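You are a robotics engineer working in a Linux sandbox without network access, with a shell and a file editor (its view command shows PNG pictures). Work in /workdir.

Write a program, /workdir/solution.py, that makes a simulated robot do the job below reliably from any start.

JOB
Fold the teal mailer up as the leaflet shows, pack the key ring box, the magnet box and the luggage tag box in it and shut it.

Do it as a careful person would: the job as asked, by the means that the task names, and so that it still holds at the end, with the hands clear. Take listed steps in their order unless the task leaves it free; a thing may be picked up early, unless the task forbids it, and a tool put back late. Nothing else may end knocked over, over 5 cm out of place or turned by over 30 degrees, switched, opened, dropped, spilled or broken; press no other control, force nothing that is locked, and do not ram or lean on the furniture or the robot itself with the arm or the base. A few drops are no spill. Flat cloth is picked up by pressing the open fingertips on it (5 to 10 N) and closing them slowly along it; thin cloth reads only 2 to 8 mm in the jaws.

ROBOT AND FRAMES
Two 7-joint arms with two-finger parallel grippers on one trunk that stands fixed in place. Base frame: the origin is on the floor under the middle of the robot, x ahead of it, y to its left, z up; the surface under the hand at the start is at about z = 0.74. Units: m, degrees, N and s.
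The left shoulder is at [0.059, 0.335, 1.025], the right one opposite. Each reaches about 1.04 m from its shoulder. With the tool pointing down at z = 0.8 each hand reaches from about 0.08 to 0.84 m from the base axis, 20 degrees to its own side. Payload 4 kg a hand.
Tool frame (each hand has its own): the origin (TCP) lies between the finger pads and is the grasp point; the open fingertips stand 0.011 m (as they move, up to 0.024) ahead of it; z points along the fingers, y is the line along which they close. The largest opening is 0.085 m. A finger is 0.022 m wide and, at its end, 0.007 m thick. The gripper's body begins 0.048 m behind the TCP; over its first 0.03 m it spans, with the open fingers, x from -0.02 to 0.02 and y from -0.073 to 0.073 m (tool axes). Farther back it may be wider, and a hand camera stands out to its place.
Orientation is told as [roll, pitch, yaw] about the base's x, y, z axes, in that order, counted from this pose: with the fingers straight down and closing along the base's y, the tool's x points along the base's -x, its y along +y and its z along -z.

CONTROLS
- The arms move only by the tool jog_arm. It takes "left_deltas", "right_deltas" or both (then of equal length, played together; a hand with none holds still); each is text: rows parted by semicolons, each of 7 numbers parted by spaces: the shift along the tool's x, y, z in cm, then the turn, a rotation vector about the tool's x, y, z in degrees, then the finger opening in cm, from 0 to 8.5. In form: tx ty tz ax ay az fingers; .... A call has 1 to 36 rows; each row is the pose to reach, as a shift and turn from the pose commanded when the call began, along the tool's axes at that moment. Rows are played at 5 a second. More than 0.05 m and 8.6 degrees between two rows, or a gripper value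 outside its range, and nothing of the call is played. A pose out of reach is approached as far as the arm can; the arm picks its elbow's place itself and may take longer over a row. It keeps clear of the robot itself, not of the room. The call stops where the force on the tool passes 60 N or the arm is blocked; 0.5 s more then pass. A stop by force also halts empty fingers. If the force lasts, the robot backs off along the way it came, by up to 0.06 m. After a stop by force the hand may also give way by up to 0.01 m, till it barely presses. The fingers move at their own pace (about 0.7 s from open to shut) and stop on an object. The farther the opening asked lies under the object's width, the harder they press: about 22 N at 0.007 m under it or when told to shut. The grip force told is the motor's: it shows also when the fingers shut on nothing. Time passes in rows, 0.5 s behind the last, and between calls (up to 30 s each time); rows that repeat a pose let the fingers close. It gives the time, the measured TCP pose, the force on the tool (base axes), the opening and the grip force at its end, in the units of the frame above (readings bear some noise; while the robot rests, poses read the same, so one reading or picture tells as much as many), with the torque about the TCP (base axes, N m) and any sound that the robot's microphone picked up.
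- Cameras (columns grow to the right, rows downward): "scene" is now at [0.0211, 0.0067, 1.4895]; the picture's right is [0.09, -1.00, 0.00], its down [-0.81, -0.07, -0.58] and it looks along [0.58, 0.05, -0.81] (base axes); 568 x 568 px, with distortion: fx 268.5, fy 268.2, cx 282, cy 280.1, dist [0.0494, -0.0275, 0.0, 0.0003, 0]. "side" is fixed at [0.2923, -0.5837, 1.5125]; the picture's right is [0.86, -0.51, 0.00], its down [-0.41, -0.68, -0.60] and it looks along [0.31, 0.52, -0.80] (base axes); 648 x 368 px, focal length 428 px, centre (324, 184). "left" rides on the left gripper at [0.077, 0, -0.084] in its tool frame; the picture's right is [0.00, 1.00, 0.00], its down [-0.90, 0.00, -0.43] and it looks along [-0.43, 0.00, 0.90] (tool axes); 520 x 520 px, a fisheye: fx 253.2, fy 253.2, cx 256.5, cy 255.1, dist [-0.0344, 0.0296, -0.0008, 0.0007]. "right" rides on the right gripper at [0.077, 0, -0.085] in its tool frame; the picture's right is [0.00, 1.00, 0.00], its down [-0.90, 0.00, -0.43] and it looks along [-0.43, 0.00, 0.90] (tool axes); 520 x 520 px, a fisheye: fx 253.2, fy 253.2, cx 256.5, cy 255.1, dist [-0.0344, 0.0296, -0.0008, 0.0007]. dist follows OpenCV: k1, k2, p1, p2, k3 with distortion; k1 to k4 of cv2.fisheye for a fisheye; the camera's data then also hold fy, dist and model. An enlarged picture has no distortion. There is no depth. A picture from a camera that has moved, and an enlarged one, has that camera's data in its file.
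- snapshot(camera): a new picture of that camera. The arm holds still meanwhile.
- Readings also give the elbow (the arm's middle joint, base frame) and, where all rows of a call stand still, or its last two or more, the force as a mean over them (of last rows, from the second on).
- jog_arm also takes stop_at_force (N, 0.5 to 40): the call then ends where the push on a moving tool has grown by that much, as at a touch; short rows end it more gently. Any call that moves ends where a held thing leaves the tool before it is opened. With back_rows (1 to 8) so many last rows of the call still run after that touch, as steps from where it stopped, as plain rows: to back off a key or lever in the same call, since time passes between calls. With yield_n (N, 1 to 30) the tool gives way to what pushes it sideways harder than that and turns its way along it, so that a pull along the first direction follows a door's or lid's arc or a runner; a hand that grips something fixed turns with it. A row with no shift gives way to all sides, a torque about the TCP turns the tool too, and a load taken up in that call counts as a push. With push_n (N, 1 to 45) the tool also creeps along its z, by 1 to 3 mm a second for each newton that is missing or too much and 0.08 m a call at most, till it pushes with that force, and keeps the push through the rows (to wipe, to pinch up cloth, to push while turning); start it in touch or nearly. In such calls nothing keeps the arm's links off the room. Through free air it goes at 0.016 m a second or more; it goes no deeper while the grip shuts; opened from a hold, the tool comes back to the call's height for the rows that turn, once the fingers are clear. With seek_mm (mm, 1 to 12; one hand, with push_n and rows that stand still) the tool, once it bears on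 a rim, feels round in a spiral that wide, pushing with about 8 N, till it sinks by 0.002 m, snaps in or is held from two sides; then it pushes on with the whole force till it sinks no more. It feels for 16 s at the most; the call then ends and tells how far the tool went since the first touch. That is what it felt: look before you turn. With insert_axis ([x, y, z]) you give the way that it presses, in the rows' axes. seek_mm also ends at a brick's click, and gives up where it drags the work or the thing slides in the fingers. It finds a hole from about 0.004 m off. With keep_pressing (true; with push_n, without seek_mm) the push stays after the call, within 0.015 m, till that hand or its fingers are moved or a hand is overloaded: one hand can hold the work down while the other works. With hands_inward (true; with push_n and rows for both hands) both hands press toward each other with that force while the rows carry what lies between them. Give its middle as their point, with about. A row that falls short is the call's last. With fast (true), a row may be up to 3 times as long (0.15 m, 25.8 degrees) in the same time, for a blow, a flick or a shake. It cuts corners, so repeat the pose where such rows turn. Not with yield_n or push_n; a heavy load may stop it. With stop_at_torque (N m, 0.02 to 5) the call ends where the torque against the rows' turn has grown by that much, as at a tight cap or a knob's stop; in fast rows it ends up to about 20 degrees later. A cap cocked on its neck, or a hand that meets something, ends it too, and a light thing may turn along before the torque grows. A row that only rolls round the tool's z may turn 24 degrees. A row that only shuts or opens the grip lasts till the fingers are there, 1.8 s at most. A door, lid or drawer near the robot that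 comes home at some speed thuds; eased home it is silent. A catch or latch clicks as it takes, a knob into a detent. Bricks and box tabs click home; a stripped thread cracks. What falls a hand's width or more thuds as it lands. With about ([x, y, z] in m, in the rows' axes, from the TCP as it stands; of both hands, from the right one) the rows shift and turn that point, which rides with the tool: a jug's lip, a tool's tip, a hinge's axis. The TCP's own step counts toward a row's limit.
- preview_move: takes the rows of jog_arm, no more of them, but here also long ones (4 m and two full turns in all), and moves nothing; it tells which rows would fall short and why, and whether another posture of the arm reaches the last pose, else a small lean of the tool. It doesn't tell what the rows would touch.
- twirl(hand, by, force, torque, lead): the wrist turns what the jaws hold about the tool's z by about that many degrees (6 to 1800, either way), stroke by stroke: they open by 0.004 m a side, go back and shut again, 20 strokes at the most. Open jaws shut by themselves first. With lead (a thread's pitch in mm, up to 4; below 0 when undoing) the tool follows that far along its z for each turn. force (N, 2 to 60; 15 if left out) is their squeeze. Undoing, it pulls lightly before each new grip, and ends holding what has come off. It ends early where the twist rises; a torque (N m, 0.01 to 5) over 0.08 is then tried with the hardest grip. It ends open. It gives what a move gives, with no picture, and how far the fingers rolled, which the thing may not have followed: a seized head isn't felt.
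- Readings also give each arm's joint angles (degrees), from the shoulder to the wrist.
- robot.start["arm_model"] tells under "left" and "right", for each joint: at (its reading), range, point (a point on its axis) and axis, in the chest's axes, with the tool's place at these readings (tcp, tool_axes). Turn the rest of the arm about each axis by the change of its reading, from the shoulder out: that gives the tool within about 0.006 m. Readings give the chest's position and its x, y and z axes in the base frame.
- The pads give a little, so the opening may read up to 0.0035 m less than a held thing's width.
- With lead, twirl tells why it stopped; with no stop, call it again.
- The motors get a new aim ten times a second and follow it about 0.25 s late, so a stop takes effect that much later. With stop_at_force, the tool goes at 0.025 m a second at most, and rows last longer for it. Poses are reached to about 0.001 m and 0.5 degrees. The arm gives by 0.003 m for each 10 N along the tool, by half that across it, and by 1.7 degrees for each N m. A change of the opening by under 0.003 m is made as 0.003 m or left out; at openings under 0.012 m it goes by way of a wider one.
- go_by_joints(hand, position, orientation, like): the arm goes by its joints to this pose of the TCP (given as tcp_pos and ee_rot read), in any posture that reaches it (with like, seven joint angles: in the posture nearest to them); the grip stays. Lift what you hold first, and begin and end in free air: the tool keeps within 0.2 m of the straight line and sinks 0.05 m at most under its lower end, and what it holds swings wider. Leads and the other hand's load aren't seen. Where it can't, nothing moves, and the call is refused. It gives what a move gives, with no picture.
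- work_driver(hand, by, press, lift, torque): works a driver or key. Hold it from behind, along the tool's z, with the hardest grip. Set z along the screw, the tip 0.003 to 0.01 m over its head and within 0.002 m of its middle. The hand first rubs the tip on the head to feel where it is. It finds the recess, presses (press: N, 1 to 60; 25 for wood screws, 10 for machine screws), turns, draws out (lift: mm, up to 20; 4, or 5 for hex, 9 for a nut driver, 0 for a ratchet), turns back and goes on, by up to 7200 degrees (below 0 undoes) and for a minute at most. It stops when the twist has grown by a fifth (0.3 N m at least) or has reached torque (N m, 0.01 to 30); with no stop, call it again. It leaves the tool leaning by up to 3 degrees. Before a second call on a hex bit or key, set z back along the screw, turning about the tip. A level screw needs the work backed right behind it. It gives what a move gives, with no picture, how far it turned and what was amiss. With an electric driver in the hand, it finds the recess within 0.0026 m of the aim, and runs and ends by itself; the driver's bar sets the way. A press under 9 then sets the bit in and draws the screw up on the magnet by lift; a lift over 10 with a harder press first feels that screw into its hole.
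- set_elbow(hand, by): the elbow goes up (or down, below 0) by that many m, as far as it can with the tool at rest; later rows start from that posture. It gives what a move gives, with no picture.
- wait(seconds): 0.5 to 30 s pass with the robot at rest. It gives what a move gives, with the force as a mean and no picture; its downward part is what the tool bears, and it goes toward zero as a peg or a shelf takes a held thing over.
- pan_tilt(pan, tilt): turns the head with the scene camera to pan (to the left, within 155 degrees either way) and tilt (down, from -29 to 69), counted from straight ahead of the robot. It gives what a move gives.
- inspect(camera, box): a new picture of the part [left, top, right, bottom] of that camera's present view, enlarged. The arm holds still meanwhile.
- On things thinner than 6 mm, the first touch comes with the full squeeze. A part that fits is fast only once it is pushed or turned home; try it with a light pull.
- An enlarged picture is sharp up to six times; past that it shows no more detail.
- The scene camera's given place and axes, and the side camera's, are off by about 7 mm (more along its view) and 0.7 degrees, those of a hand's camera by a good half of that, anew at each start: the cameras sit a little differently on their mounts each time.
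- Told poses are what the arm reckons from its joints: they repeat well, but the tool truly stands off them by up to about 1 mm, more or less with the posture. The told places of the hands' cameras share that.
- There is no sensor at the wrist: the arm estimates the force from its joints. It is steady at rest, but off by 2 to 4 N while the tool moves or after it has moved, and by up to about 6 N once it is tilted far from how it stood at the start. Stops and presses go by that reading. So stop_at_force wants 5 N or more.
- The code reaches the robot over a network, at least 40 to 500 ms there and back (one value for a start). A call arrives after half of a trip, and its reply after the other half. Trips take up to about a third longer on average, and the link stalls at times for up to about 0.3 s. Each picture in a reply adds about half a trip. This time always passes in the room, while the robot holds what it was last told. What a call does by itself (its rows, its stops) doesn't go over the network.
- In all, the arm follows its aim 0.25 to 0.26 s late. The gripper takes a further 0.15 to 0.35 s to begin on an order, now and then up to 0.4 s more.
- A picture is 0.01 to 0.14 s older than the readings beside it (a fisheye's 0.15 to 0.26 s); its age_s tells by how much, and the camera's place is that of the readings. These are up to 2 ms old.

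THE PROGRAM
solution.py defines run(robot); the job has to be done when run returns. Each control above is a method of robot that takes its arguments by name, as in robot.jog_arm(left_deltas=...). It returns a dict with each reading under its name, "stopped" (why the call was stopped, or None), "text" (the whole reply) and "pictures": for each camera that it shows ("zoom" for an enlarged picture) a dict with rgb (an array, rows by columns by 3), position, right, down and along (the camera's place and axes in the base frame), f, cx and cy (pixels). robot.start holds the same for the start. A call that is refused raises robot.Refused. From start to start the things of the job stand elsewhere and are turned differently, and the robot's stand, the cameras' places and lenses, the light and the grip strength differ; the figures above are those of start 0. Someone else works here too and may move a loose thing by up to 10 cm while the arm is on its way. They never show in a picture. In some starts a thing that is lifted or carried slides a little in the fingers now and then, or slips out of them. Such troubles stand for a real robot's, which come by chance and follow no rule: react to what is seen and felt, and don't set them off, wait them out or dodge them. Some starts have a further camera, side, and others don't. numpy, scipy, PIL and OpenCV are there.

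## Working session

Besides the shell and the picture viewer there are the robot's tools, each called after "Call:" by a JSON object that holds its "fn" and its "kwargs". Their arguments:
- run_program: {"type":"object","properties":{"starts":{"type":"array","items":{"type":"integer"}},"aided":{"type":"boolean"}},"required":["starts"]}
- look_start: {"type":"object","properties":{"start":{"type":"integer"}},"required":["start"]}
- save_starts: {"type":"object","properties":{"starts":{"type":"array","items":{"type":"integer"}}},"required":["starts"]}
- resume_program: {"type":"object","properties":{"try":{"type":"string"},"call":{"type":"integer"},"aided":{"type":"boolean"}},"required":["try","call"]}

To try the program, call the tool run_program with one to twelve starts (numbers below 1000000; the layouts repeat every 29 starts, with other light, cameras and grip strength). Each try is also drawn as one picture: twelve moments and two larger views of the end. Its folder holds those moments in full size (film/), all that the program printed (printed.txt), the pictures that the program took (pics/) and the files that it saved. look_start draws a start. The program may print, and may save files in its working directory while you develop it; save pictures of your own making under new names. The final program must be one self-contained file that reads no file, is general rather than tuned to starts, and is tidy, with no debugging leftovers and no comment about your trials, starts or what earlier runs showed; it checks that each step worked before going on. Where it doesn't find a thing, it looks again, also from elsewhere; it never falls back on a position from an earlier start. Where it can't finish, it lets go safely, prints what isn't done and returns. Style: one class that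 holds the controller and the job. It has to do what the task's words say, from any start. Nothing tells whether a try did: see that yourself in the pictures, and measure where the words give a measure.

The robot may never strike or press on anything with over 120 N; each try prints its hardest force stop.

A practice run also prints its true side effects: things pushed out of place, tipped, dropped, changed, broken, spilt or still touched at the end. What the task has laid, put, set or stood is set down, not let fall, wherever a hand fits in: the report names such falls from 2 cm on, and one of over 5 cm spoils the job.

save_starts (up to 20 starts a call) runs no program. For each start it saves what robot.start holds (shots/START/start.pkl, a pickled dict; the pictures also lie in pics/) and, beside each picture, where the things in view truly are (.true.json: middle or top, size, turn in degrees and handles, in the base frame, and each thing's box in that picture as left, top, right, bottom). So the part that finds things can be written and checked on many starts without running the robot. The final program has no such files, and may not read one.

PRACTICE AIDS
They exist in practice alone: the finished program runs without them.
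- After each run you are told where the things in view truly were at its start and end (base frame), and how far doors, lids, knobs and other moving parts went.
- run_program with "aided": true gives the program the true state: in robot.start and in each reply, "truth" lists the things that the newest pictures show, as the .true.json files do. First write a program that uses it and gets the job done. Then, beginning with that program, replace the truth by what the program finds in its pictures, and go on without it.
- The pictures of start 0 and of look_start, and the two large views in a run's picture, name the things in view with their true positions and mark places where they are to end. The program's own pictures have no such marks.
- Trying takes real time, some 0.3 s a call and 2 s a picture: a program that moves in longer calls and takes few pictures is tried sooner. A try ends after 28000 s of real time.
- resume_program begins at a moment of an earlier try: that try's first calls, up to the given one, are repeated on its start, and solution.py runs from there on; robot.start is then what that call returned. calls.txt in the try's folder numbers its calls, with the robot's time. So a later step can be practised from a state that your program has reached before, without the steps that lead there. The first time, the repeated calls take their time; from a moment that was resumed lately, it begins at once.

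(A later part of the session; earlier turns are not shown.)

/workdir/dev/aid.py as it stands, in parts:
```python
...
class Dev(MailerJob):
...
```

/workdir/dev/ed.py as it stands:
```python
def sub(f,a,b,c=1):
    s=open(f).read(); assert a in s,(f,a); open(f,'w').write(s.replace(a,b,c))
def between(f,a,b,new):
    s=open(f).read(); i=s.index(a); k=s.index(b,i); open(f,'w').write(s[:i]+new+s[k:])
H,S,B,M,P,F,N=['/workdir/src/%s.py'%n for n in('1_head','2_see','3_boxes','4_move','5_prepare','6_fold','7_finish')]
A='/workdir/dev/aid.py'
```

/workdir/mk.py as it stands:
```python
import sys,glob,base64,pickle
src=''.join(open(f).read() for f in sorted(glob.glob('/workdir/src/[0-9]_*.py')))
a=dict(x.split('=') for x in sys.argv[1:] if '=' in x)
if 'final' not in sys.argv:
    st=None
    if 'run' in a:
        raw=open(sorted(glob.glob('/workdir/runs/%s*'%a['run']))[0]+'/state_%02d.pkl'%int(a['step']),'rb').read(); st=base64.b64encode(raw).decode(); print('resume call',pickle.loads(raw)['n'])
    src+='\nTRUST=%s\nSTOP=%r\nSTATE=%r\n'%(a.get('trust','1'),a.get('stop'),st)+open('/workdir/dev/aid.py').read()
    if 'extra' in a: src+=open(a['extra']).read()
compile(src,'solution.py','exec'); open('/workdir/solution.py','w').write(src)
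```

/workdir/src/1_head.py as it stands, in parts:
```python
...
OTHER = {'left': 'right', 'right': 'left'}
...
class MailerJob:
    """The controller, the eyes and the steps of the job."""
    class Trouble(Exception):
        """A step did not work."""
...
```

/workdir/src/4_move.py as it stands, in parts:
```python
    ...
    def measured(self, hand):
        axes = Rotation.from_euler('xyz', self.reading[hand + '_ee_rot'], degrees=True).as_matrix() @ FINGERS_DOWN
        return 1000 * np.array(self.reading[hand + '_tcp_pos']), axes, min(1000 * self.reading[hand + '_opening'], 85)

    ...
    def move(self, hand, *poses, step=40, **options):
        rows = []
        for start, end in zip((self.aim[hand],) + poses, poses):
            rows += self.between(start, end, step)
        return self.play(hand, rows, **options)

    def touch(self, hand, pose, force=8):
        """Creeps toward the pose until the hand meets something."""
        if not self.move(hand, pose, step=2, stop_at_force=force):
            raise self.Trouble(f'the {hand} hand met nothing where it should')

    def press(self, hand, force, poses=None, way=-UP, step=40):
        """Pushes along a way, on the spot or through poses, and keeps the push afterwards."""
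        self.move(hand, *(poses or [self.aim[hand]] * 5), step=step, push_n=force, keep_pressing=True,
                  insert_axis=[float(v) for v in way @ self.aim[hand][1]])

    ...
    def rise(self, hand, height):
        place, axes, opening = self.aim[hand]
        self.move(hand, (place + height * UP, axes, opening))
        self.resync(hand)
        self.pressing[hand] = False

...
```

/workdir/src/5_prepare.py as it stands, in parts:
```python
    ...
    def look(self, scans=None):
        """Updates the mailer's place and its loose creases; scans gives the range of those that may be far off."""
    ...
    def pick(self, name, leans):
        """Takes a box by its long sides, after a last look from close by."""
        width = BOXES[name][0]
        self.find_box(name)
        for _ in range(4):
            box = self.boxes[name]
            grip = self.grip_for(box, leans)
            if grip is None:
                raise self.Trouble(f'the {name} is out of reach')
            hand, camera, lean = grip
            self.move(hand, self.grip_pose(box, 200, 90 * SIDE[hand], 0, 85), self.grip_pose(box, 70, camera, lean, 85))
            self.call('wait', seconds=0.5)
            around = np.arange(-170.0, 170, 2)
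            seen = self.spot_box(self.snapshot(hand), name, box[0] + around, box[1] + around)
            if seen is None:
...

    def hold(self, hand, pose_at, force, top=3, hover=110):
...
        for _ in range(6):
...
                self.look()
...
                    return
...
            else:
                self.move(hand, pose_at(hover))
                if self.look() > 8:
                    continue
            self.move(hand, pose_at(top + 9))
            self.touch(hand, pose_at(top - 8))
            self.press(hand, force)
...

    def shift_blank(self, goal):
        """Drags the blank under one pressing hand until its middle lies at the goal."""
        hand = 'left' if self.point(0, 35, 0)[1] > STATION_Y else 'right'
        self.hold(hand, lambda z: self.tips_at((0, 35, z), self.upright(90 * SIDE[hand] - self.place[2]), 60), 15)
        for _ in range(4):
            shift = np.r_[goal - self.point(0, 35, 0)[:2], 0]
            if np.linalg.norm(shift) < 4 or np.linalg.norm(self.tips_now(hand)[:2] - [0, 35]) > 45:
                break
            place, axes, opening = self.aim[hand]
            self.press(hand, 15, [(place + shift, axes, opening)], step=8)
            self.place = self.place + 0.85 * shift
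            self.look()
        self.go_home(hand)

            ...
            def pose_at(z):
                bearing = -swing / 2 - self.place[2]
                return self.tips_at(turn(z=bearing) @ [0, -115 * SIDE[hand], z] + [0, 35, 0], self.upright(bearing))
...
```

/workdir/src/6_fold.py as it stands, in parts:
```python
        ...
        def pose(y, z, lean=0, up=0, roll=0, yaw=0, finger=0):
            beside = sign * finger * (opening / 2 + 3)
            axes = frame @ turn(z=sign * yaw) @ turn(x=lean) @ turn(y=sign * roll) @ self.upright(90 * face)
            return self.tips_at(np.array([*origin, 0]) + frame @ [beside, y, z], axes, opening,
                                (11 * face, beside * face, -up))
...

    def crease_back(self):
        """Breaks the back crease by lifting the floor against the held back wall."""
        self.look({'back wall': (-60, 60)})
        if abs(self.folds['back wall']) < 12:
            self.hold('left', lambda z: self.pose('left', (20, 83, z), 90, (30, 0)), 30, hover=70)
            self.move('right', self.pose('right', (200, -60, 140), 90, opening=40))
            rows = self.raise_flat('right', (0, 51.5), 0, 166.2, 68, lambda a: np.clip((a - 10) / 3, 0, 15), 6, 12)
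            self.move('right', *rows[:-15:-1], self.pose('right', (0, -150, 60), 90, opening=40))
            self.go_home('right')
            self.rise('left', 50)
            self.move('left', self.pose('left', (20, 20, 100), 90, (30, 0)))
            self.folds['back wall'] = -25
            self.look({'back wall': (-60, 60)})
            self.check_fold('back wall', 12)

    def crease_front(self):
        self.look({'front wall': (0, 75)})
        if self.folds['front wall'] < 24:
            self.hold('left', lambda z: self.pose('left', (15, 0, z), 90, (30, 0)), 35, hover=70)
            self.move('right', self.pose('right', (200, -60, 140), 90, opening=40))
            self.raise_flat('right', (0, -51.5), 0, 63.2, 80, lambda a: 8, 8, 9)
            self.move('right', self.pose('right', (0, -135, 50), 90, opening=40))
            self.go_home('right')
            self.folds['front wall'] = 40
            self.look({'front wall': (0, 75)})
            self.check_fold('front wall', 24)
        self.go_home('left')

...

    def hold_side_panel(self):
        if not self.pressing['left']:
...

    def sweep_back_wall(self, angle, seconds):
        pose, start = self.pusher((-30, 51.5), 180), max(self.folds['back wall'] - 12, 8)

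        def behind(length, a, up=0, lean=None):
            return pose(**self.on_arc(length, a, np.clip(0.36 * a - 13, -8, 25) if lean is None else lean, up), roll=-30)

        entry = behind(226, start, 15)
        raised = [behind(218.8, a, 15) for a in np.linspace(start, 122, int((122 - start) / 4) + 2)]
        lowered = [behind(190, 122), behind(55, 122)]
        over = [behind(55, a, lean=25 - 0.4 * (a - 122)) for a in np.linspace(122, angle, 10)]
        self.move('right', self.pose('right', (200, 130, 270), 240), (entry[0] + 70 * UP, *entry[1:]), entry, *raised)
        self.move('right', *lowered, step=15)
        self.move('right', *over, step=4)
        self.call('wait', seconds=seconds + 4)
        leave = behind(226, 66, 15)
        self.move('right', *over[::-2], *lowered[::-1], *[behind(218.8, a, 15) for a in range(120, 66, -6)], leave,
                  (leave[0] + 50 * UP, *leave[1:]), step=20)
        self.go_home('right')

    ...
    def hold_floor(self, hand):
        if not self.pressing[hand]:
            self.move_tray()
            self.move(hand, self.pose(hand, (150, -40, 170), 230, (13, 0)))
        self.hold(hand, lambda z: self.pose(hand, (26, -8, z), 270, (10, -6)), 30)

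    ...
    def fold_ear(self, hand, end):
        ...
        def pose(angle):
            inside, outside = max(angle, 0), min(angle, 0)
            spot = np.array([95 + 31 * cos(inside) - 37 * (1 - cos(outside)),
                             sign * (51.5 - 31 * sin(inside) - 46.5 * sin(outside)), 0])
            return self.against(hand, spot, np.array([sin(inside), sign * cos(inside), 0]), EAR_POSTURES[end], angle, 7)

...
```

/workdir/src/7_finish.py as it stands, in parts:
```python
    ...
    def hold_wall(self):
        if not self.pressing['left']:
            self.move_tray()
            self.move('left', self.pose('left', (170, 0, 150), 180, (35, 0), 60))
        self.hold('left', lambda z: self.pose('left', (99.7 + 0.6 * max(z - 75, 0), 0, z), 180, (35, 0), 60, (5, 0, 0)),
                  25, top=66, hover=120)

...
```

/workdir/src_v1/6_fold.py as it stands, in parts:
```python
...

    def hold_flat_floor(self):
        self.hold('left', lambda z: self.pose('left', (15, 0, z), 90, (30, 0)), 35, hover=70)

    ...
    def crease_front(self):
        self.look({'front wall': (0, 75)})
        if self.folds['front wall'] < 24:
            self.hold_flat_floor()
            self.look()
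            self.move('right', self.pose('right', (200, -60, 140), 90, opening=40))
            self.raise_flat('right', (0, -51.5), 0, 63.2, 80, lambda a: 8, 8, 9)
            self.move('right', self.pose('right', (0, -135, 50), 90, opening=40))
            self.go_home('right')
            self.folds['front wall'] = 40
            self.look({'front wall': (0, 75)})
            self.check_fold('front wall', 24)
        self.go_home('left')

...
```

```bash
cd /workdir && PYTHONPATH=dev python3 - <<'E'
from ed import *
between(P,"    def hold(self","    def shift_blank",'''    def hold(self, hand, pose_at, force, top=3, hover=110):
        """Presses down on the right spot of the mailer; pose_at gives the hand's pose for a height of the fingertips."""
        for _ in range(6):
            if self.pressing[hand]:
                self.look()
                if np.linalg.norm((self.measured(hand)[0] - pose_at(top)[0])[:2]) < 6:
                    return
                self.rise(hand, 12)
            else:
                self.move(hand, pose_at(hover))
                if self.look() > 8:
                    continue
            self.move(hand, pose_at(top + 9))
            self.touch(hand, pose_at(top - 8))
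            self.press(hand, force)
        raise self.Trouble(f'the {hand} hand does not get hold of the mailer')

''')
between(F,"    def hold_side_panel","    def sweep_back_wall",'''    def hold_side_panel(self):
        if not self.pressing['left']:
            self.move('left', self.pose('left', (200, 0, 200), 100, opening=64))
        self.hold('left', lambda z: self.pose('left', (166, 0, z), 0, (15, 0), 64), 38)

''')
sub(F,"            self.hold(hand, lambda z: self.pose(hand, (26, -8, z), 270, (10, -6)), 30)","        self.hold(hand, lambda z: self.pose(hand, (26, -8, z), 270, (10, -6)), 30)")
sub(N,"""            self.hold('left', lambda z: self.pose('left', (99.7 + 0.6 * max(z - 75, 0), 0, z), 180, (35, 0), 60, (5, 0, 0)),
                      25, top=66, hover=120)""","""        self.hold('left', lambda z: self.pose('left', (99.7 + 0.6 * max(z - 75, 0), 0, z), 180, (35, 0), 60, (5, 0, 0)),
                  25, top=66, hover=120)""")
sub(F,"""(30, 0)), 30, hover=70)
            self.look()
""","""(30, 0)), 30, hover=70)
""")
sub(F,"""            self.hold_flat_floor()
            self.look()
""","""            self.hold('left', lambda z: self.pose('left', (15, 0, z), 90, (30, 0)), 35, hover=70)
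""")
between(F,"    def hold_flat_floor","    def crease_back","")
sub(P,"""        for _ in range(4):
            self.look()
            shift = np.r_[goal""","""        for _ in range(4):
            shift = np.r_[goal""")
sub(P,"            self.place = self.place + 0.85 * shift\n","            self.place = self.place + 0.85 * shift\n            self.look()\n")
E
cat > dev/x1.py <<'E'
def steps(s):
    L=list(MailerJob.steps(s))
    def ear(h,e):
        s.hold_floor(OTHER[h]); s.chunk=4; s.fold_ear(h,e); s.chunk=0
    L[13]=('e1',ear,'right','back'); L[14]=('e2',ear,'right','front'); return L[:15]
Dev.steps=steps
E
python3 mk.py run=046_start1 step=13 extra=dev/x1.py
```

```text
resume call 211
```

Call:
{"fn": "resume_program", "kwargs": {"try": "046_start1", "call": 211, "aided": true}}

```text
start 1: the program ran to its end; ended at 610 s after 62 calls; force stops 0; side effects: gift mailer is still touched; picture: runs/048_start1/film.png
truly, at the start (base frame, m): teal mailer middle [0.402, 0.045, 0.741], turned -101.0 degrees; key ring box middle [0.577, 0.301, 0.748], turned 62.0 degrees; teal mailer inside top [0.406, 0.044, 0.743], turned -101.0 degrees; magnet box middle [0.615, -0.296, 0.748], turned 54.0 degrees; luggage tag box middle [0.392, 0.361, 0.748], turned 160.0 degrees; teal mailer right lid wing middle [0.543, -0.095, 0.741], turned to 0.0 degrees (shut 90.0, open 0.0); teal mailer left inner wall middle [0.441, 0.24, 0.741], turned to -0.0 degrees (shut 90.0, open 0.0); teal mailer left wall top middle [0.434, 0.207, 0.741], turned to -0.0 degrees (shut 90.0, open 0.0); teal mailer right back ear middle [0.46, -0.086, 0.741], turned to 0.0 degrees (shut 90.0, open 0.0); teal mailer left outer wall middle [0.427, 0.172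, 0.741], turned to -0.0 degrees (shut 90.0, open 0.0); teal mailer lid middle [0.564, 0.013, 0.741], turned to -0.0 degrees (shut 90.0, open 0.0); teal mailer left back ear middle [0.505, 0.144, 0.741], turned to 0.0 degrees (shut 90.0, open 0.0); teal mailer back wall middle [0.484, 0.029, 0.741], turned to -0.0 degrees (shut 90.0, open 0.0); teal mailer tuck flap middle [0.64, -0.002, 0.741], turned to -0.0 degrees (shut 90.0, open 0.0); teal mailer left front ear middle [0.345, 0.176, 0.741], turned to -0.0 degrees (shut 90.0, open 0.0); teal mailer right outer wall middle [0.377, -0.083, 0.741], turned to -0.0 degrees (shut 90.0, open 0.0)
truly, at the end (base frame, m): teal mailer middle [0.493, -0.053, 0.741], turned -90.0 degrees; key ring box middle [0.574, 0.318, 0.748], turned 0.0 degrees; teal mailer inside top [0.497, -0.053, 0.743], turned -90.0 degrees; magnet box middle [0.62, -0.416, 0.748], turned 0.0 degrees; luggage tag box middle [0.392, 0.361, 0.748], turned 160.0 degrees; teal mailer front wall middle [0.434, -0.053, 0.772], turned to 76.3 degrees (shut 90.0, open 0.0); teal mailer back wall middle [0.551, -0.053, 0.773], turned to 78.9 degrees (shut 90.0, open 0.0); teal mailer left front ear middle [0.434, 0.065, 0.771], turned to -1.0 degrees (shut 90.0, open 0.0); teal mailer left outer wall middle [0.493, 0.077, 0.742], turned to 0.0 degrees (shut 90.0, open 0.0); teal mailer left back ear middle [0.559, 0.063, 0.769], turned to -21.2 degrees (shut 90.0, open 0.0); teal mailer lid middle [0.566, -0.053, 0.852], turned to 0.2 degrees (shut 90.0, open 0.0); teal mailer right front ear middle [0.456, -0.148, 0.776], turned to 90.2 degrees (shut 90.0, open 0.0); teal mailer right back ear middle [0.528, -0.149, 0.775], turned to 86.3 degrees (shut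 90.0, open 0.0); teal mailer left wall top middle [0.493, 0.112, 0.742], turned to -0.1 degrees (shut 90.0, open 0.0); teal mailer left lid wing middle [0.566, 0.057, 0.852], turned to 0.1 degrees (shut 90.0, open 0.0); teal mailer right outer wall middle [0.493, -0.183, 0.742], turned to 0.0 degrees (shut 90.0, open 0.0)
truly, parts that move: teal mailer right lid wing turns from 90 (shut) to 0 (open) degrees: 0 at the start, -0.5 to 0.2 on the way, -0.5 at the end; teal mailer left inner wall turns from 90 (shut) to 0 (open) degrees: -0 at the start, -0 to 0.3 on the way, 0.1 at the end; teal mailer left wall top turns from 90 (shut) to 0 (open) degrees: -0 at the start, -0.2 to 0.2 on the way, -0.1 at the end; teal mailer right back ear turns from 90 (shut) to 0 (open) degrees: 0 at the start, -21.3 to 146.4 on the way, 86.3 at the end; teal mailer left outer wall turns from 90 (shut) to 0 (open) degrees: -0 at the start, -0.6 to -0 on the way, 0 at the end; teal mailer lid turns from 90 (shut) to 0 (open) degrees: -0 at the start, -0 to 1.5 on the way, 0.2 at the end; teal mailer left back ear turns from 90 (shut) to 0 (open) degrees: 0 at the start, -21.3 to 0 on the way, -21.2 at the end; teal mailer back wall turns from 90 (shut) to 0 (open) degrees: -0 at the start, -0 to 93.3 on the way, 78.9 at the end
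```

```bash
cd /workdir && grep -v "^   " runs/048*/log.txt | cut -c1-150
```

```text
== 13 e1 (call 211)
 look 212 x1 [491. -52. -90.] err [-0.8  1.  -0.1] q 0.99 {} tilt 0 | rbe=-21
 look 215 x1 [491. -52. -90.] err [-0.7  1.  -0.1] q 0.99 {} tilt 0 | bw=82 fw=83 lbe=-21 rbe=-21
 look 219 x1 [492.  -52.  -90.1] err [-1.7  0.8  0.1] q 0.99 {} tilt 0 | bw=82 fw=83 lbe=-21 rbe=-21
 look 220 x1 [492.  -52.  -90.1] err [-1.7  0.8  0.1] q 1.00 {} tilt 0 | bw=82 fw=83 lbe=-21 rbe=-21
 look 221 x1 [492.  -52.  -90.1] err [-1.7  0.8  0.1] q 0.99 {'rbe': (-23, -21)} tilt 0 | bw=82 fw=83 lbe=-21 rbe=-21
 @ 222 r [238. -25. 229.] F [-8.  8. 30.] [-1.  0. -1.] [492. -52. -90.] bw=82 fw=83 lbe=-21 rbe=-21
 @ 223 r [189.  89. 147.] F [-8.  8. 31.] [ 0. -1. -0.] [492. -52. -90.] bw=82 fw=83 lbe=-21 rbe=-21
 @ 224 r [147. 117.  46.] F [-8.  8. 30.] [ 3.  1. -1.] [492. -52. -90.] bw=82 fw=83 lbe=-21 rbe=-21
 @ 225 r [108. 107.  16.] F [-7.  8. 30.] [ 1. -0. -0.] [492. -52. -90.] bw=82 fw=83 lbe=-21 rbe=-21
 @ 226 r [117.  98.  16.] F [-7.  9. 30.] [1. 0. 0.] [492. -52. -90.] bw=82 fw=83 lbe=-21 rbe=-21
 @ 227 r [124.  81.  16.] F [-7.  9. 30.] [ 1. -0. -0.] [492. -52. -90.] bw=82 fw=83 lbe=-21 rbe=-11
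 @ 228 r [129.  63.  15.] F [-7.  8. 30.] [ 3.  0. -1.] [492. -52. -90.] bw=84 fw=83 lbe=-21 rbe=11
 @ 229 r [129.  48.  16.] F [-7.  8. 30.] [ 2. -0. -2.] [492. -52. -90.] bw=90 fw=83 lbe=-21 rbe=29
 @ 230 r [124.  34.  16.] F [-7.  8. 30.] [ 4. -2. -2.] [492. -52. -90.] bw=93 fw=83 rbe=52
 @ 231 r [112.  23.  14.] F [-7.  8. 30.] [ 1. -3. -2.] [492. -52. -90.] bw=93 fw=83 rbe=78
 @ 232 r [97. 19. 11.] F [-7.  8. 30.] [ 1. -0. -3.] [492. -52. -90.] bw=91 fw=83 rbe=100
 @ 233 r [85. 20. 12.] F [-7.  8. 30.] [ 1. -0. -2.] [492. -52. -90.] bw=88 fw=83 lbe=-21 rbe=120
 @ 234 r [75. 25. 13.] F [-7.  8. 30.] [ 0. -2. -2.] [492. -52. -90.] bw=81 fw=83 lbe=-21 rbe=141
 @ 235 r [73. 27. 12.] F [-7.  8. 30.] [ 0. -1. -3.] [492. -52. -90.] bw=80 fw=83 lbe=-21 rbe=146
 @ 237 r [81. 21. 12.] F [-7.  8. 30.] [ 0.  0. -1.] [492. -52. -90.] bw=80 fw=83 lbe=-21 rbe=127
 @ 238 r [90. 20. 12.] F [-7.  8. 30.] [ 2.  0. -0.] [492. -52. -90.] bw=79 fw=83 lbe=-21 rbe=109
 @ 239 r [106.  21.  12.] F [-7.  8. 30.] [ 2.  1. -1.] [492. -52. -90.] bw=79 fw=83 lbe=-21 rbe=89
 @ 240 r [118.  27.  15.] F [-7.  8. 30.] [ 0.  1. -1.] [492. -52. -90.] bw=79 fw=83 lbe=-21 rbe=86
 @ 241 r [146.  15.  27.] F [-6.  8. 30.] [ 2.  2. -1.] [492. -52. -90.] bw=79 fw=83 lbe=-21 rbe=86
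 @ 242 r [171.  -1.  39.] F [-7.  8. 30.] [ 2.  0. -0.] [492. -52. -90.] bw=79 fw=83 lbe=-21 rbe=86
 @ 243 r [260. -20.  89.] F [-6.  8. 30.] [ 1. -0. -2.] [492. -52. -90.] bw=79 fw=83 lbe=-21 rbe=86
 @ 244 r [260. -20. 239.] F [-6.  8. 30.] [ 1. -0. -1.] [492. -52. -90.] bw=79 fw=83 lbe=-21 rbe=86
 look 246 x1 [492.  -52.  -90.1] err [-0.9  0.1  0.2] q 0.99 {'rbe': (88, 86)} tilt 0 | bw=79 fw=83 lbe=-21 rbe=86
== 14 e2 (call 246)
 look 247 x1 [492.  -52.  -90.1] err [-0.9  0.2  0.1] q 0.99 {} tilt 0 | bw=79 fw=83 lbe=-21 rbe=86
 look 248 x1 [492.  -52.  -90.1] err [-0.8  0.2  0.2] q 0.99 {} tilt 0 | bw=79 fw=83 lbe=-21 rbe=86
 look 249 x1 [492.  -52.  -90.1] err [-0.8  0.2  0.2] q 0.99 {'rfe': (-1, -1)} tilt 0 | bw=79 fw=83 lbe=-21 rbe=86
 @ 250 r [ 214. -126.  187.] F [-6.  8. 30.] [-0. -1.  1.] [493. -52. -90.] bw=79 fw=83 lbe=-21 rbe=86
 @ 251 r [ 157. -118.   70.] F [-6.  8. 29.] [ 1. -1.  0.] [493. -53. -90.] bw=79 fw=83 lbe=-21 rbe=86
 @ 252 r [ 107. -107.   13.] F [-6.  8. 30.] [ 0. -2. -0.] [493. -53. -90.] bw=79 fw=83 lbe=-21 rbe=86
 @ 253 r [117. -98.  13.] F [-6.  8. 29.] [-0. -1. -1.] [493. -53. -90.] bw=79 fw=83 lbe=-21 rbe=86
 @ 254 r [124. -82.  14.] F [-6.  8. 30.] [-0. -1. -1.] [493. -53. -90.] bw=79 fw=83 lbe=-21 rbe=86
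 @ 255 r [128. -64.  13.] F [-6.  8. 30.] [-1.  0.  0.] [493. -53. -90.] bw=79 fw=83 lbe=-21 rbe=86 rfe=9
 @ 256 r [129. -49.  13.] F [-6.  8. 29.] [-2.  0. -1.] [493. -53. -90.] bw=79 fw=88 lbe=-21 rbe=86 rfe=26
 @ 257 r [124. -34.  13.] F [-6.  8. 30.] [-2. -0.  2.] [493. -53. -90.] bw=79 fw=90 lbe=-21 rbe=86 rfe=51
 @ 258 r [114. -24.  12.] F [-6.  7. 29.] [ 0. -3. -2.] [493. -53. -90.] bw=79 fw=89 lbe=-21 rbe=86 rfe=76
 @ 259 r [101. -18.  11.] F [-6.  8. 30.] [ 0. -4. -1.] [493. -53. -90.] bw=79 fw=85 lbe=-21 rbe=86 rfe=101
 @ 260 r [ 87. -18.  12.] F [-6.  8. 30.] [ 1. -3.  0.] [493. -53. -90.] bw=79 fw=82 lbe=-21 rbe=86 rfe=124
 @ 261 r [ 74. -26.  11.] F [-6.  8. 30.] [ 1. -2. -0.] [493. -53. -90.] bw=79 fw=78 lbe=-21 rbe=86 rfe=149
 @ 262 r [ 72. -27.  10.] F [-6.  8. 30.] [ 1. -0. -1.] [493. -53. -90.] bw=79 fw=77 lbe=-21 rbe=86 rfe=153
 @ 264 r [ 81. -20.  11.] F [-6.  8. 29.] [ 1. -1. -0.] [493. -53. -90.] bw=79 fw=76 lbe=-21 rbe=86 rfe=134
 @ 265 r [ 95. -18.  12.] F [-6.  7. 29.] [ 1. -1.  0.] [493. -53. -90.] bw=79 fw=76 lbe=-21 rbe=86 rfe=112
 @ 266 r [108. -20.  11.] F [-5.  8. 29.] [ 0. -0. -1.] [493. -53. -90.] bw=79 fw=76 lbe=-21 rbe=86 rfe=90
 @ 267 r [120. -29.  12.] F [-6.  8. 29.] [ 1.  1. -1.] [493. -53. -90.] bw=79 fw=76 lbe=-21 rbe=86 rfe=90
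 @ 268 r [146. -16.  26.] F [-6.  8. 29.] [ 0.  1. -1.] [493. -53. -90.] bw=79 fw=76 lbe=-21 rbe=86 rfe=90
 @ 269 r [170.  -0.  40.] F [-6.  8. 29.] [ 2.  0. -1.] [493. -53. -90.] bw=79 fw=76 lbe=-21 rbe=86 rfe=90
 @ 270 r [260. -20.  90.] F [-5.  7. 29.] [2. 0. 1.] [493. -53. -90.] bw=79 fw=76 lbe=-21 rbe=86 rfe=90
 @ 271 r [260. -21. 239.] F [-5.  7. 29.] [ 2.  0. -3.] [493. -53. -90.] bw=79 fw=76 lbe=-21 rbe=86 rfe=90
 look 273 x1 [493. -53. -90.] err [-1.4  0.7  0. ] q 0.99 {'rfe': (94, 90)} tilt 0 | bw=79 fw=76 lbe=-21 rbe=86 rfe=90
END bw=79 fw=76 lbe=-21 rbe=86 rfe=90 {'krb': [-371, 81, 8, -90, 0], 'mb': [363, 127, 8, -90, 0], 'ltb': [-414, -101, 8, 70, 0]} sim 610 s real 154 ca
```

```bash
cd /workdir && wc -l src/*.py dev/aid.py mk.py && ls runs 2>/dev/null | tail -5; ls
```

```text
  115 src/1_head.py
  265 src/2_see.py
  101 src/3_boxes.py
  164 src/4_move.py
  239 src/5_prepare.py
  246 src/6_fold.py
  202 src/7_finish.py
  106 dev/aid.py
   10 mk.py
 1448 total
046_start1
046_start10
046_start6
047_start1
048_start1
build.sh
dev
last.sh
lg.sh
m.png
m1.png
mk.py
mont.py
pics
runs
shots
solution.py
src
src_v1
start0
```

```bash
cd /workdir && cat src/1_head.py src/4_move.py
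```

```text
"""Folds the teal mailer as its leaflet shows, packs the three gift boxes and shuts it.

Lengths are in mm and angles in degrees. The mailer's frame has its origin on the table under the
middle of the mailer's floor, X to the right, Y toward the lid and Z up. A pose is a tuple of the
TCP's place, the tool's axes (both in the base frame) and the opening of the jaws.
"""
import re
from collections import namedtuple

import cv2
import numpy as np
from scipy.optimize import least_squares
from scipy.spatial.transform import Rotation

TABLE = 740.0
HANDS = ('left', 'right')
OTHER = {'left': 'right', 'right': 'left'}
SIDE = {'left': -1, 'right': 1}
FINGERS_DOWN = np.diag([-1.0, 1.0, -1.0])
UP = np.array([0.0, 0.0, 1.0])
SQUARE = -90.0  # the mailer's yaw when its front faces the robot
STATION_Y = -50.0  # where across the table the mailer is folded
PACKING_LEANS = (10, 16)
BOX_HEIGHT = 16.0
BOXES = {'key ring box': (50.0, 80.0), 'magnet box': (55.0, 80.0), 'luggage tag box': (52.0, 84.0)}

# Each box's top: the card's colour, the bands of its picture (upper edge, colour) and the white spot in it.
LABELS = {
    'key ring box': ((110, 107, 106), [(35, (100, 76, 74)), (23, (40, 34, 38)), (5, (40, 40, 48))], (0, 2, 11)),
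    'magnet box': ((114, 78, 44), [(35, (130, 98, 66)), (14, (88, 54, 72)), (2, (48, 38, 56))], (4.5, 21.5, 5.5)),
    'luggage tag box': ((38, 65, 44), [(36.5, (62, 90, 110)), (15, (55, 80, 48)), (0, (24, 46, 28))], (5, 21.5, 5.5)),
}

# The flat blank: each panel's parent, a point on its crease, the crease's axis and its outline.
MIDDLE_PANELS = {
    'floor': (None, (0, 51.5), (-1, 0), [(-98.2, -51.5), (98.2, -51.5), (98.2, 51.5), (-98.2, 51.5)]),
    'front wall': ('floor', (0, -51.5), (-1, 0), [(-95, -51.5), (-95, -114.7), (-11, -114.7), (-8, -107), (0, -103.7),
                                                  (8, -107), (11, -114.7), (95, -114.7), (95, -51.5)]),
    'back wall': ('floor', (0, 51.5), (1, 0), [(-95, 51.5), (95, 51.5), (95, 114.5), (-95, 114.5)]),
    'lid': ('back wall', (0, 114.5), (1, 0), [(-87, 114.5), (87, 114.5), (87, 214.3), (-87, 214.3)]),
    'flap': ('lid', (0, 214.3), (1, 0), [(-82, 214.3), (82, 214.3), (82, 251), (76, 264.5), (63, 270.3), (-63, 270.3),
                                         (-76, 264.5), (-82, 251)]),
}
RIGHT_PANELS = {
    'front ear': ('front wall', (95, 0), (0, -1), [(95, -112.5), (118, -110.5), (141.5, -97), (141.5, -57.5),
                                                   (138, -54), (95, -54)]),
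    'back ear': ('back wall', (95, 0), (0, -1), [(95, 54), (138, 54), (141.5, 57.5), (141.5, 97), (118, 110.5),
                                                 (95, 112.5)]),
    'wing': ('lid', (87, 0), (0, -1), [(87, 117.5), (100, 120.5), (114, 129), (127, 141.5), (140, 158), (140, 188),
                                       (87, 207.5)]),
    'outer wall': ('floor', (98.2, 0), (0, -1), [(98.2, -52.5), (161.3, -52.5), (161.3, 52.5), (98.2, 52.5)]),
    'wall top': ('outer wall', (161.3, 0), (0, -1), [(161.3, -48.5), (168.1, -48.5), (168.1, 48.5), (161.3, 48.5)]),
    'inner wall': ('wall top', (168.1, 0), (0, -1), [(168.1, -48.3), (228, -45.3), (228, -11), (231, -9), (231, 9),
                                                     (228, 11), (228, 45.3), (168.1, 48.3)]),
}

# How the right hand stands while it pushes a panel round: the panel's angle, the camera's bearing, the lean to X and Y.
EAR_POSTURES = {
    'back': [(0, 190, 50, 0), (45, 200, 48, -10), (90, 235, 38, -16), (130, 260, 28, -20), (170, 270, 22, -22)],
    'front': [(0, 170, 35, 0), (90, 190, 22, 0), (130, 230, 22, 3), (170, 262, 20, 3)],
}
WING_POSTURES = [(0, 270, 22, 0), (60, 270, 20, -8), (110, 270, 14, -12), (170, 270, 8, -16)]

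# A box in the jaws: the bearing of the hand's camera, the hand's lean and the fingertips' height on the box.
Grip = namedtuple('Grip', 'name hand camera lean height')


def sin(angle):
    return np.sin(np.radians(angle))


def cos(angle):
    return np.cos(np.radians(angle))


def wrap(angle, period=360):
    return (angle + period / 2) % period - period / 2


def unit(vectors):
    return vectors / (np.linalg.norm(vectors, axis=-1, keepdims=True) + 1e-12)


def turn(x=0.0, y=0.0, z=0.0):
    """The matrix of a rotation vector."""
    return cv2.Rodrigues(np.radians([x, y, z]))[0]


def rotation_vector(matrix):
    return np.degrees(Rotation.from_matrix(matrix).as_rotvec())


class MailerJob:
    """The controller, the eyes and the steps of the job."""

    class Trouble(Exception):
        """A step did not work."""

    def __init__(self, robot):
        self.robot = robot
        self.reading = robot.start
        self.aim = {hand: self.measured(hand) for hand in HANDS}
        self.mounts = {camera: np.zeros(6) for camera in ('scene',) + HANDS}
        self.whites = {}
        self.overview = None
        self.prints = []
        self.place = np.array([450.0, 0.0, SQUARE])
        self.boxes = {}
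        self.handled = set()
        self.packed = []
        self.loose = []
        self.carrying = None
        self.clicked = False
        self.pressing = dict.fromkeys(HANDS, False)
        self.build_model()

    # ------------------------------------------------------------------ moving the arms

    def measured(self, hand):
        axes = Rotation.from_euler('xyz', self.reading[hand + '_ee_rot'], degrees=True).as_matrix() @ FINGERS_DOWN
        return 1000 * np.array(self.reading[hand + '_tcp_pos']), axes, min(1000 * self.reading[hand + '_opening'], 85)

    def resync(self, hand):
        """Counts the next rows from where the hand is; the jaws keep their order."""
        self.aim[hand] = (*self.measured(hand)[:2], self.aim[hand][2])

    def call(self, control, **arguments):
        try:
            self.reading = getattr(self.robot, control)(**arguments)
        except self.robot.Refused as refusal:
            raise self.Trouble(f'{control} was refused: {refusal}')
        self.clicked |= 'click' in str(self.reading.get('heard'))
        return self.reading

    def deltas(self, hand, rows):
        """Poses as the text that jog_arm takes."""
        place, axes, _ = self.aim[hand]
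        return ';'.join(' '.join(f'{value:.3f}' for value in (
            *((to - place) @ axes / 10), *rotation_vector(axes.T @ turned), np.clip(opening / 10, 0, 8.5)))
            for to, turned, opening in rows)

    def play(self, hand, rows, **options):
        """Plays poses as rows of jog_arm and tells whether a touch that was asked for ended them."""
        while rows:
            batch, rows = rows[:36], rows[36:]
            stopped = self.call('jog_arm', **{hand + '_deltas': self.deltas(hand, batch)}, **options)['stopped']
            self.aim[hand] = batch[-1]
            if stopped or 'push_n' in options:
                self.resync(hand)
                self.pressing[hand] = not stopped
            if stopped and 'held thing' in stopped:
                if self.carrying:
                    name, self.carrying = self.carrying.name, None
                    raise self.Trouble(f'the {name} slipped out of the jaws')
                rest = batch[int(re.search(r'row (\d+)', stopped).group(1)) - 1:]
                rows = self.between(self.aim[hand], rest[0]) + rest[1:] + rows
            elif stopped and 'stop_at_force' in options:
                return True
            elif stopped:
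                raise self.Trouble(stopped)
            else:
                place, axes, _ = self.measured(hand)
                give = 5 + 0.8 * np.linalg.norm(self.reading[hand + '_wrist_force']) + 20 * self.pressing[hand]
                if (np.linalg.norm(place - self.aim[hand][0]) > give
                        or np.linalg.norm(rotation_vector(axes.T @ self.aim[hand][1])) > 6):
                    self.resync(hand)
                    raise self.Trouble(f'the {hand} hand fell short')
        return False

    @staticmethod
    def between(start, end, step=40):
        """Rows on the straight way from one pose to another."""
        swing = rotation_vector(start[1].T @ end[1])
        count = int(max(np.linalg.norm(end[0] - start[0]) / step, np.linalg.norm(swing) / 8) + 0.999) or 1
        return [(start[0] + (end[0] - start[0]) * k / count, start[1] @ turn(*swing * k / count), end[2])
                for k in range(1, count + 1)]

    def move(self, hand, *poses, step=40, **options):
        rows = []
        for start, end in zip((self.aim[hand],) + poses, poses):
            rows += self.between(start, end, step)
        return self.play(hand, rows, **options)

    def touch(self, hand, pose, force=8):
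        """Creeps toward the pose until the hand meets something."""
        if not self.move(hand, pose, step=2, stop_at_force=force):
            raise self.Trouble(f'the {hand} hand met nothing where it should')

    def press(self, hand, force, poses=None, way=-UP, step=40):
        """Pushes along a way, on the spot or through poses, and keeps the push afterwards."""
        self.move(hand, *(poses or [self.aim[hand]] * 5), step=step, push_n=force, keep_pressing=True,
                  insert_axis=[float(v) for v in way @ self.aim[hand][1]])

    def jaws(self, hand, opening, rows=5):
        self.move(hand, *[(*self.aim[hand][:2], opening)] * rows)

    def rise(self, hand, height):
        place, axes, opening = self.aim[hand]
        self.move(hand, (place + height * UP, axes, opening))
        self.resync(hand)
        self.pressing[hand] = False

    def home_pose(self, hand):
        return np.array([350.0, -340.0 * SIDE[hand], 1080.0]), self.upright(90 * SIDE[hand]), self.aim[hand][2]

    def go_home(self, hand):
        """Takes the hand up and aside, out of the head camera's view, with the elbow tucked in."""
        place, axes, opening = self.home_pose(hand)
        if np.linalg.norm(self.aim[hand][0] - place) < 5:
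            return
        climb = TABLE + 260 - self.aim[hand][0][2]
        if climb > 0 or self.pressing[hand]:
            self.rise(hand, max(climb, 20))
        angles = Rotation.from_matrix(axes @ FINGERS_DOWN).as_euler('xyz', degrees=True)
        self.call('go_by_joints', hand=hand, position=[float(v) for v in place / 1000],
                  orientation=[float(v) for v in angles], like=[-25, 2, -25, 100, 0, 80, 90])
        self.resync(hand)

    def let_go(self):
        """Backs both hands out of whatever they are doing; a box goes back to where it was taken."""
        if self.carrying:
            hand, box = self.carrying.hand, self.boxes[self.carrying.name]
            place, axes, opening = self.aim[hand]
            if np.linalg.norm(place[:2] - box[:2]) > 60:
                self.move(hand, (np.r_[place[:2], TABLE + 100], axes, opening), self.carried(box, 80, 90 * SIDE[hand]))
            self.set_down(box, 90 * SIDE[hand])
        for hand in sorted(HANDS, key=self.pressing.get):
            if np.linalg.norm(self.aim[hand][0] - self.home_pose(hand)[0]) < 5:
                continue
            place, axes, opening = self.measured(hand)
            if self.reading[hand + '_finger_force'] > 5 and opening > 2:
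                self.jaws(hand, opening + 12)
            if place[2] < TABLE + 260:
                self.move(hand, (place - 70 * axes[:, 2], axes, self.aim[hand][2]))
            self.go_home(hand)

    # ------------------------------------------------------------------ poses

    @staticmethod
    def upright(camera):
        """The tool's axes with the fingers down and the hand's camera toward this bearing."""
        return turn(z=camera - 180) @ FINGERS_DOWN

    @staticmethod
    def tips(opening, offset=(0, 0, 0)):
        """A point of the tool, given by its offset from the middle between the fingertips."""
        return np.add(offset, [0, 0, np.sqrt(57.5 ** 2 - (opening / 2 - 5.7) ** 2) - 33])

    def tips_at(self, xyz, axes, opening=0, offset=(0, 0, 0)):
        """The pose that has the fingertips at a point; point and axes are in the mailer's frame."""
        axes = self.axes @ axes
        return self.point(*xyz) - axes @ self.tips(opening, offset), axes, opening

    def tips_now(self, hand, offset=(0, 0, 0)):
        place, axes, opening = self.measured(hand)
        return self.local(place + axes @ self.tips(opening, offset))

    def pose(self, hand, xyz, camera, lean=(0, 0), opening=0, offset=(0, 0, 0)):
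        """A pose as the right hand takes it, leaning toward X and Y; it is mirrored for the left hand."""
        sign = SIDE[hand]
        axes = turn(-lean[1], sign * lean[0]) @ self.upright(90 + sign * (camera - 90))
        return self.tips_at(np.multiply(xyz, (sign, 1, 1)), axes, opening, np.multiply(offset, (1, sign, 1)))

    @staticmethod
    def blend(keys, count):
        """Evenly spaced values along a list of key values."""
        keys = np.array(keys, float)
        return np.transpose([np.interp(np.linspace(0, len(keys) - 1, count), range(len(keys)), k) for k in keys.T])

    def against(self, hand, spot, normal, table, angle, lowest=None):
        """The pose in which the shut fingers just touch a panel's face; the table gives camera and lean by angle."""
        camera, *lean = (np.interp(angle, np.array(table)[:, 0], column) for column in np.array(table).T[1:])
        corners = np.array([(x, y, 0) for x in (-11, 11) for y in (-6.3, 6.3)]
                           + [(x, y, -8) for x in (-8, 8) for y in (-13, 13)])
        corners = corners @ (turn(-lean[1], lean[0]) @ self.upright(camera)).T
        spot = spot + (1.5 - np.min(corners @ normal)) * normal
        if lowest is not None:
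            spot[2] = lowest - corners[:, 2].min()
        return self.pose(hand, spot, camera, lean)
```

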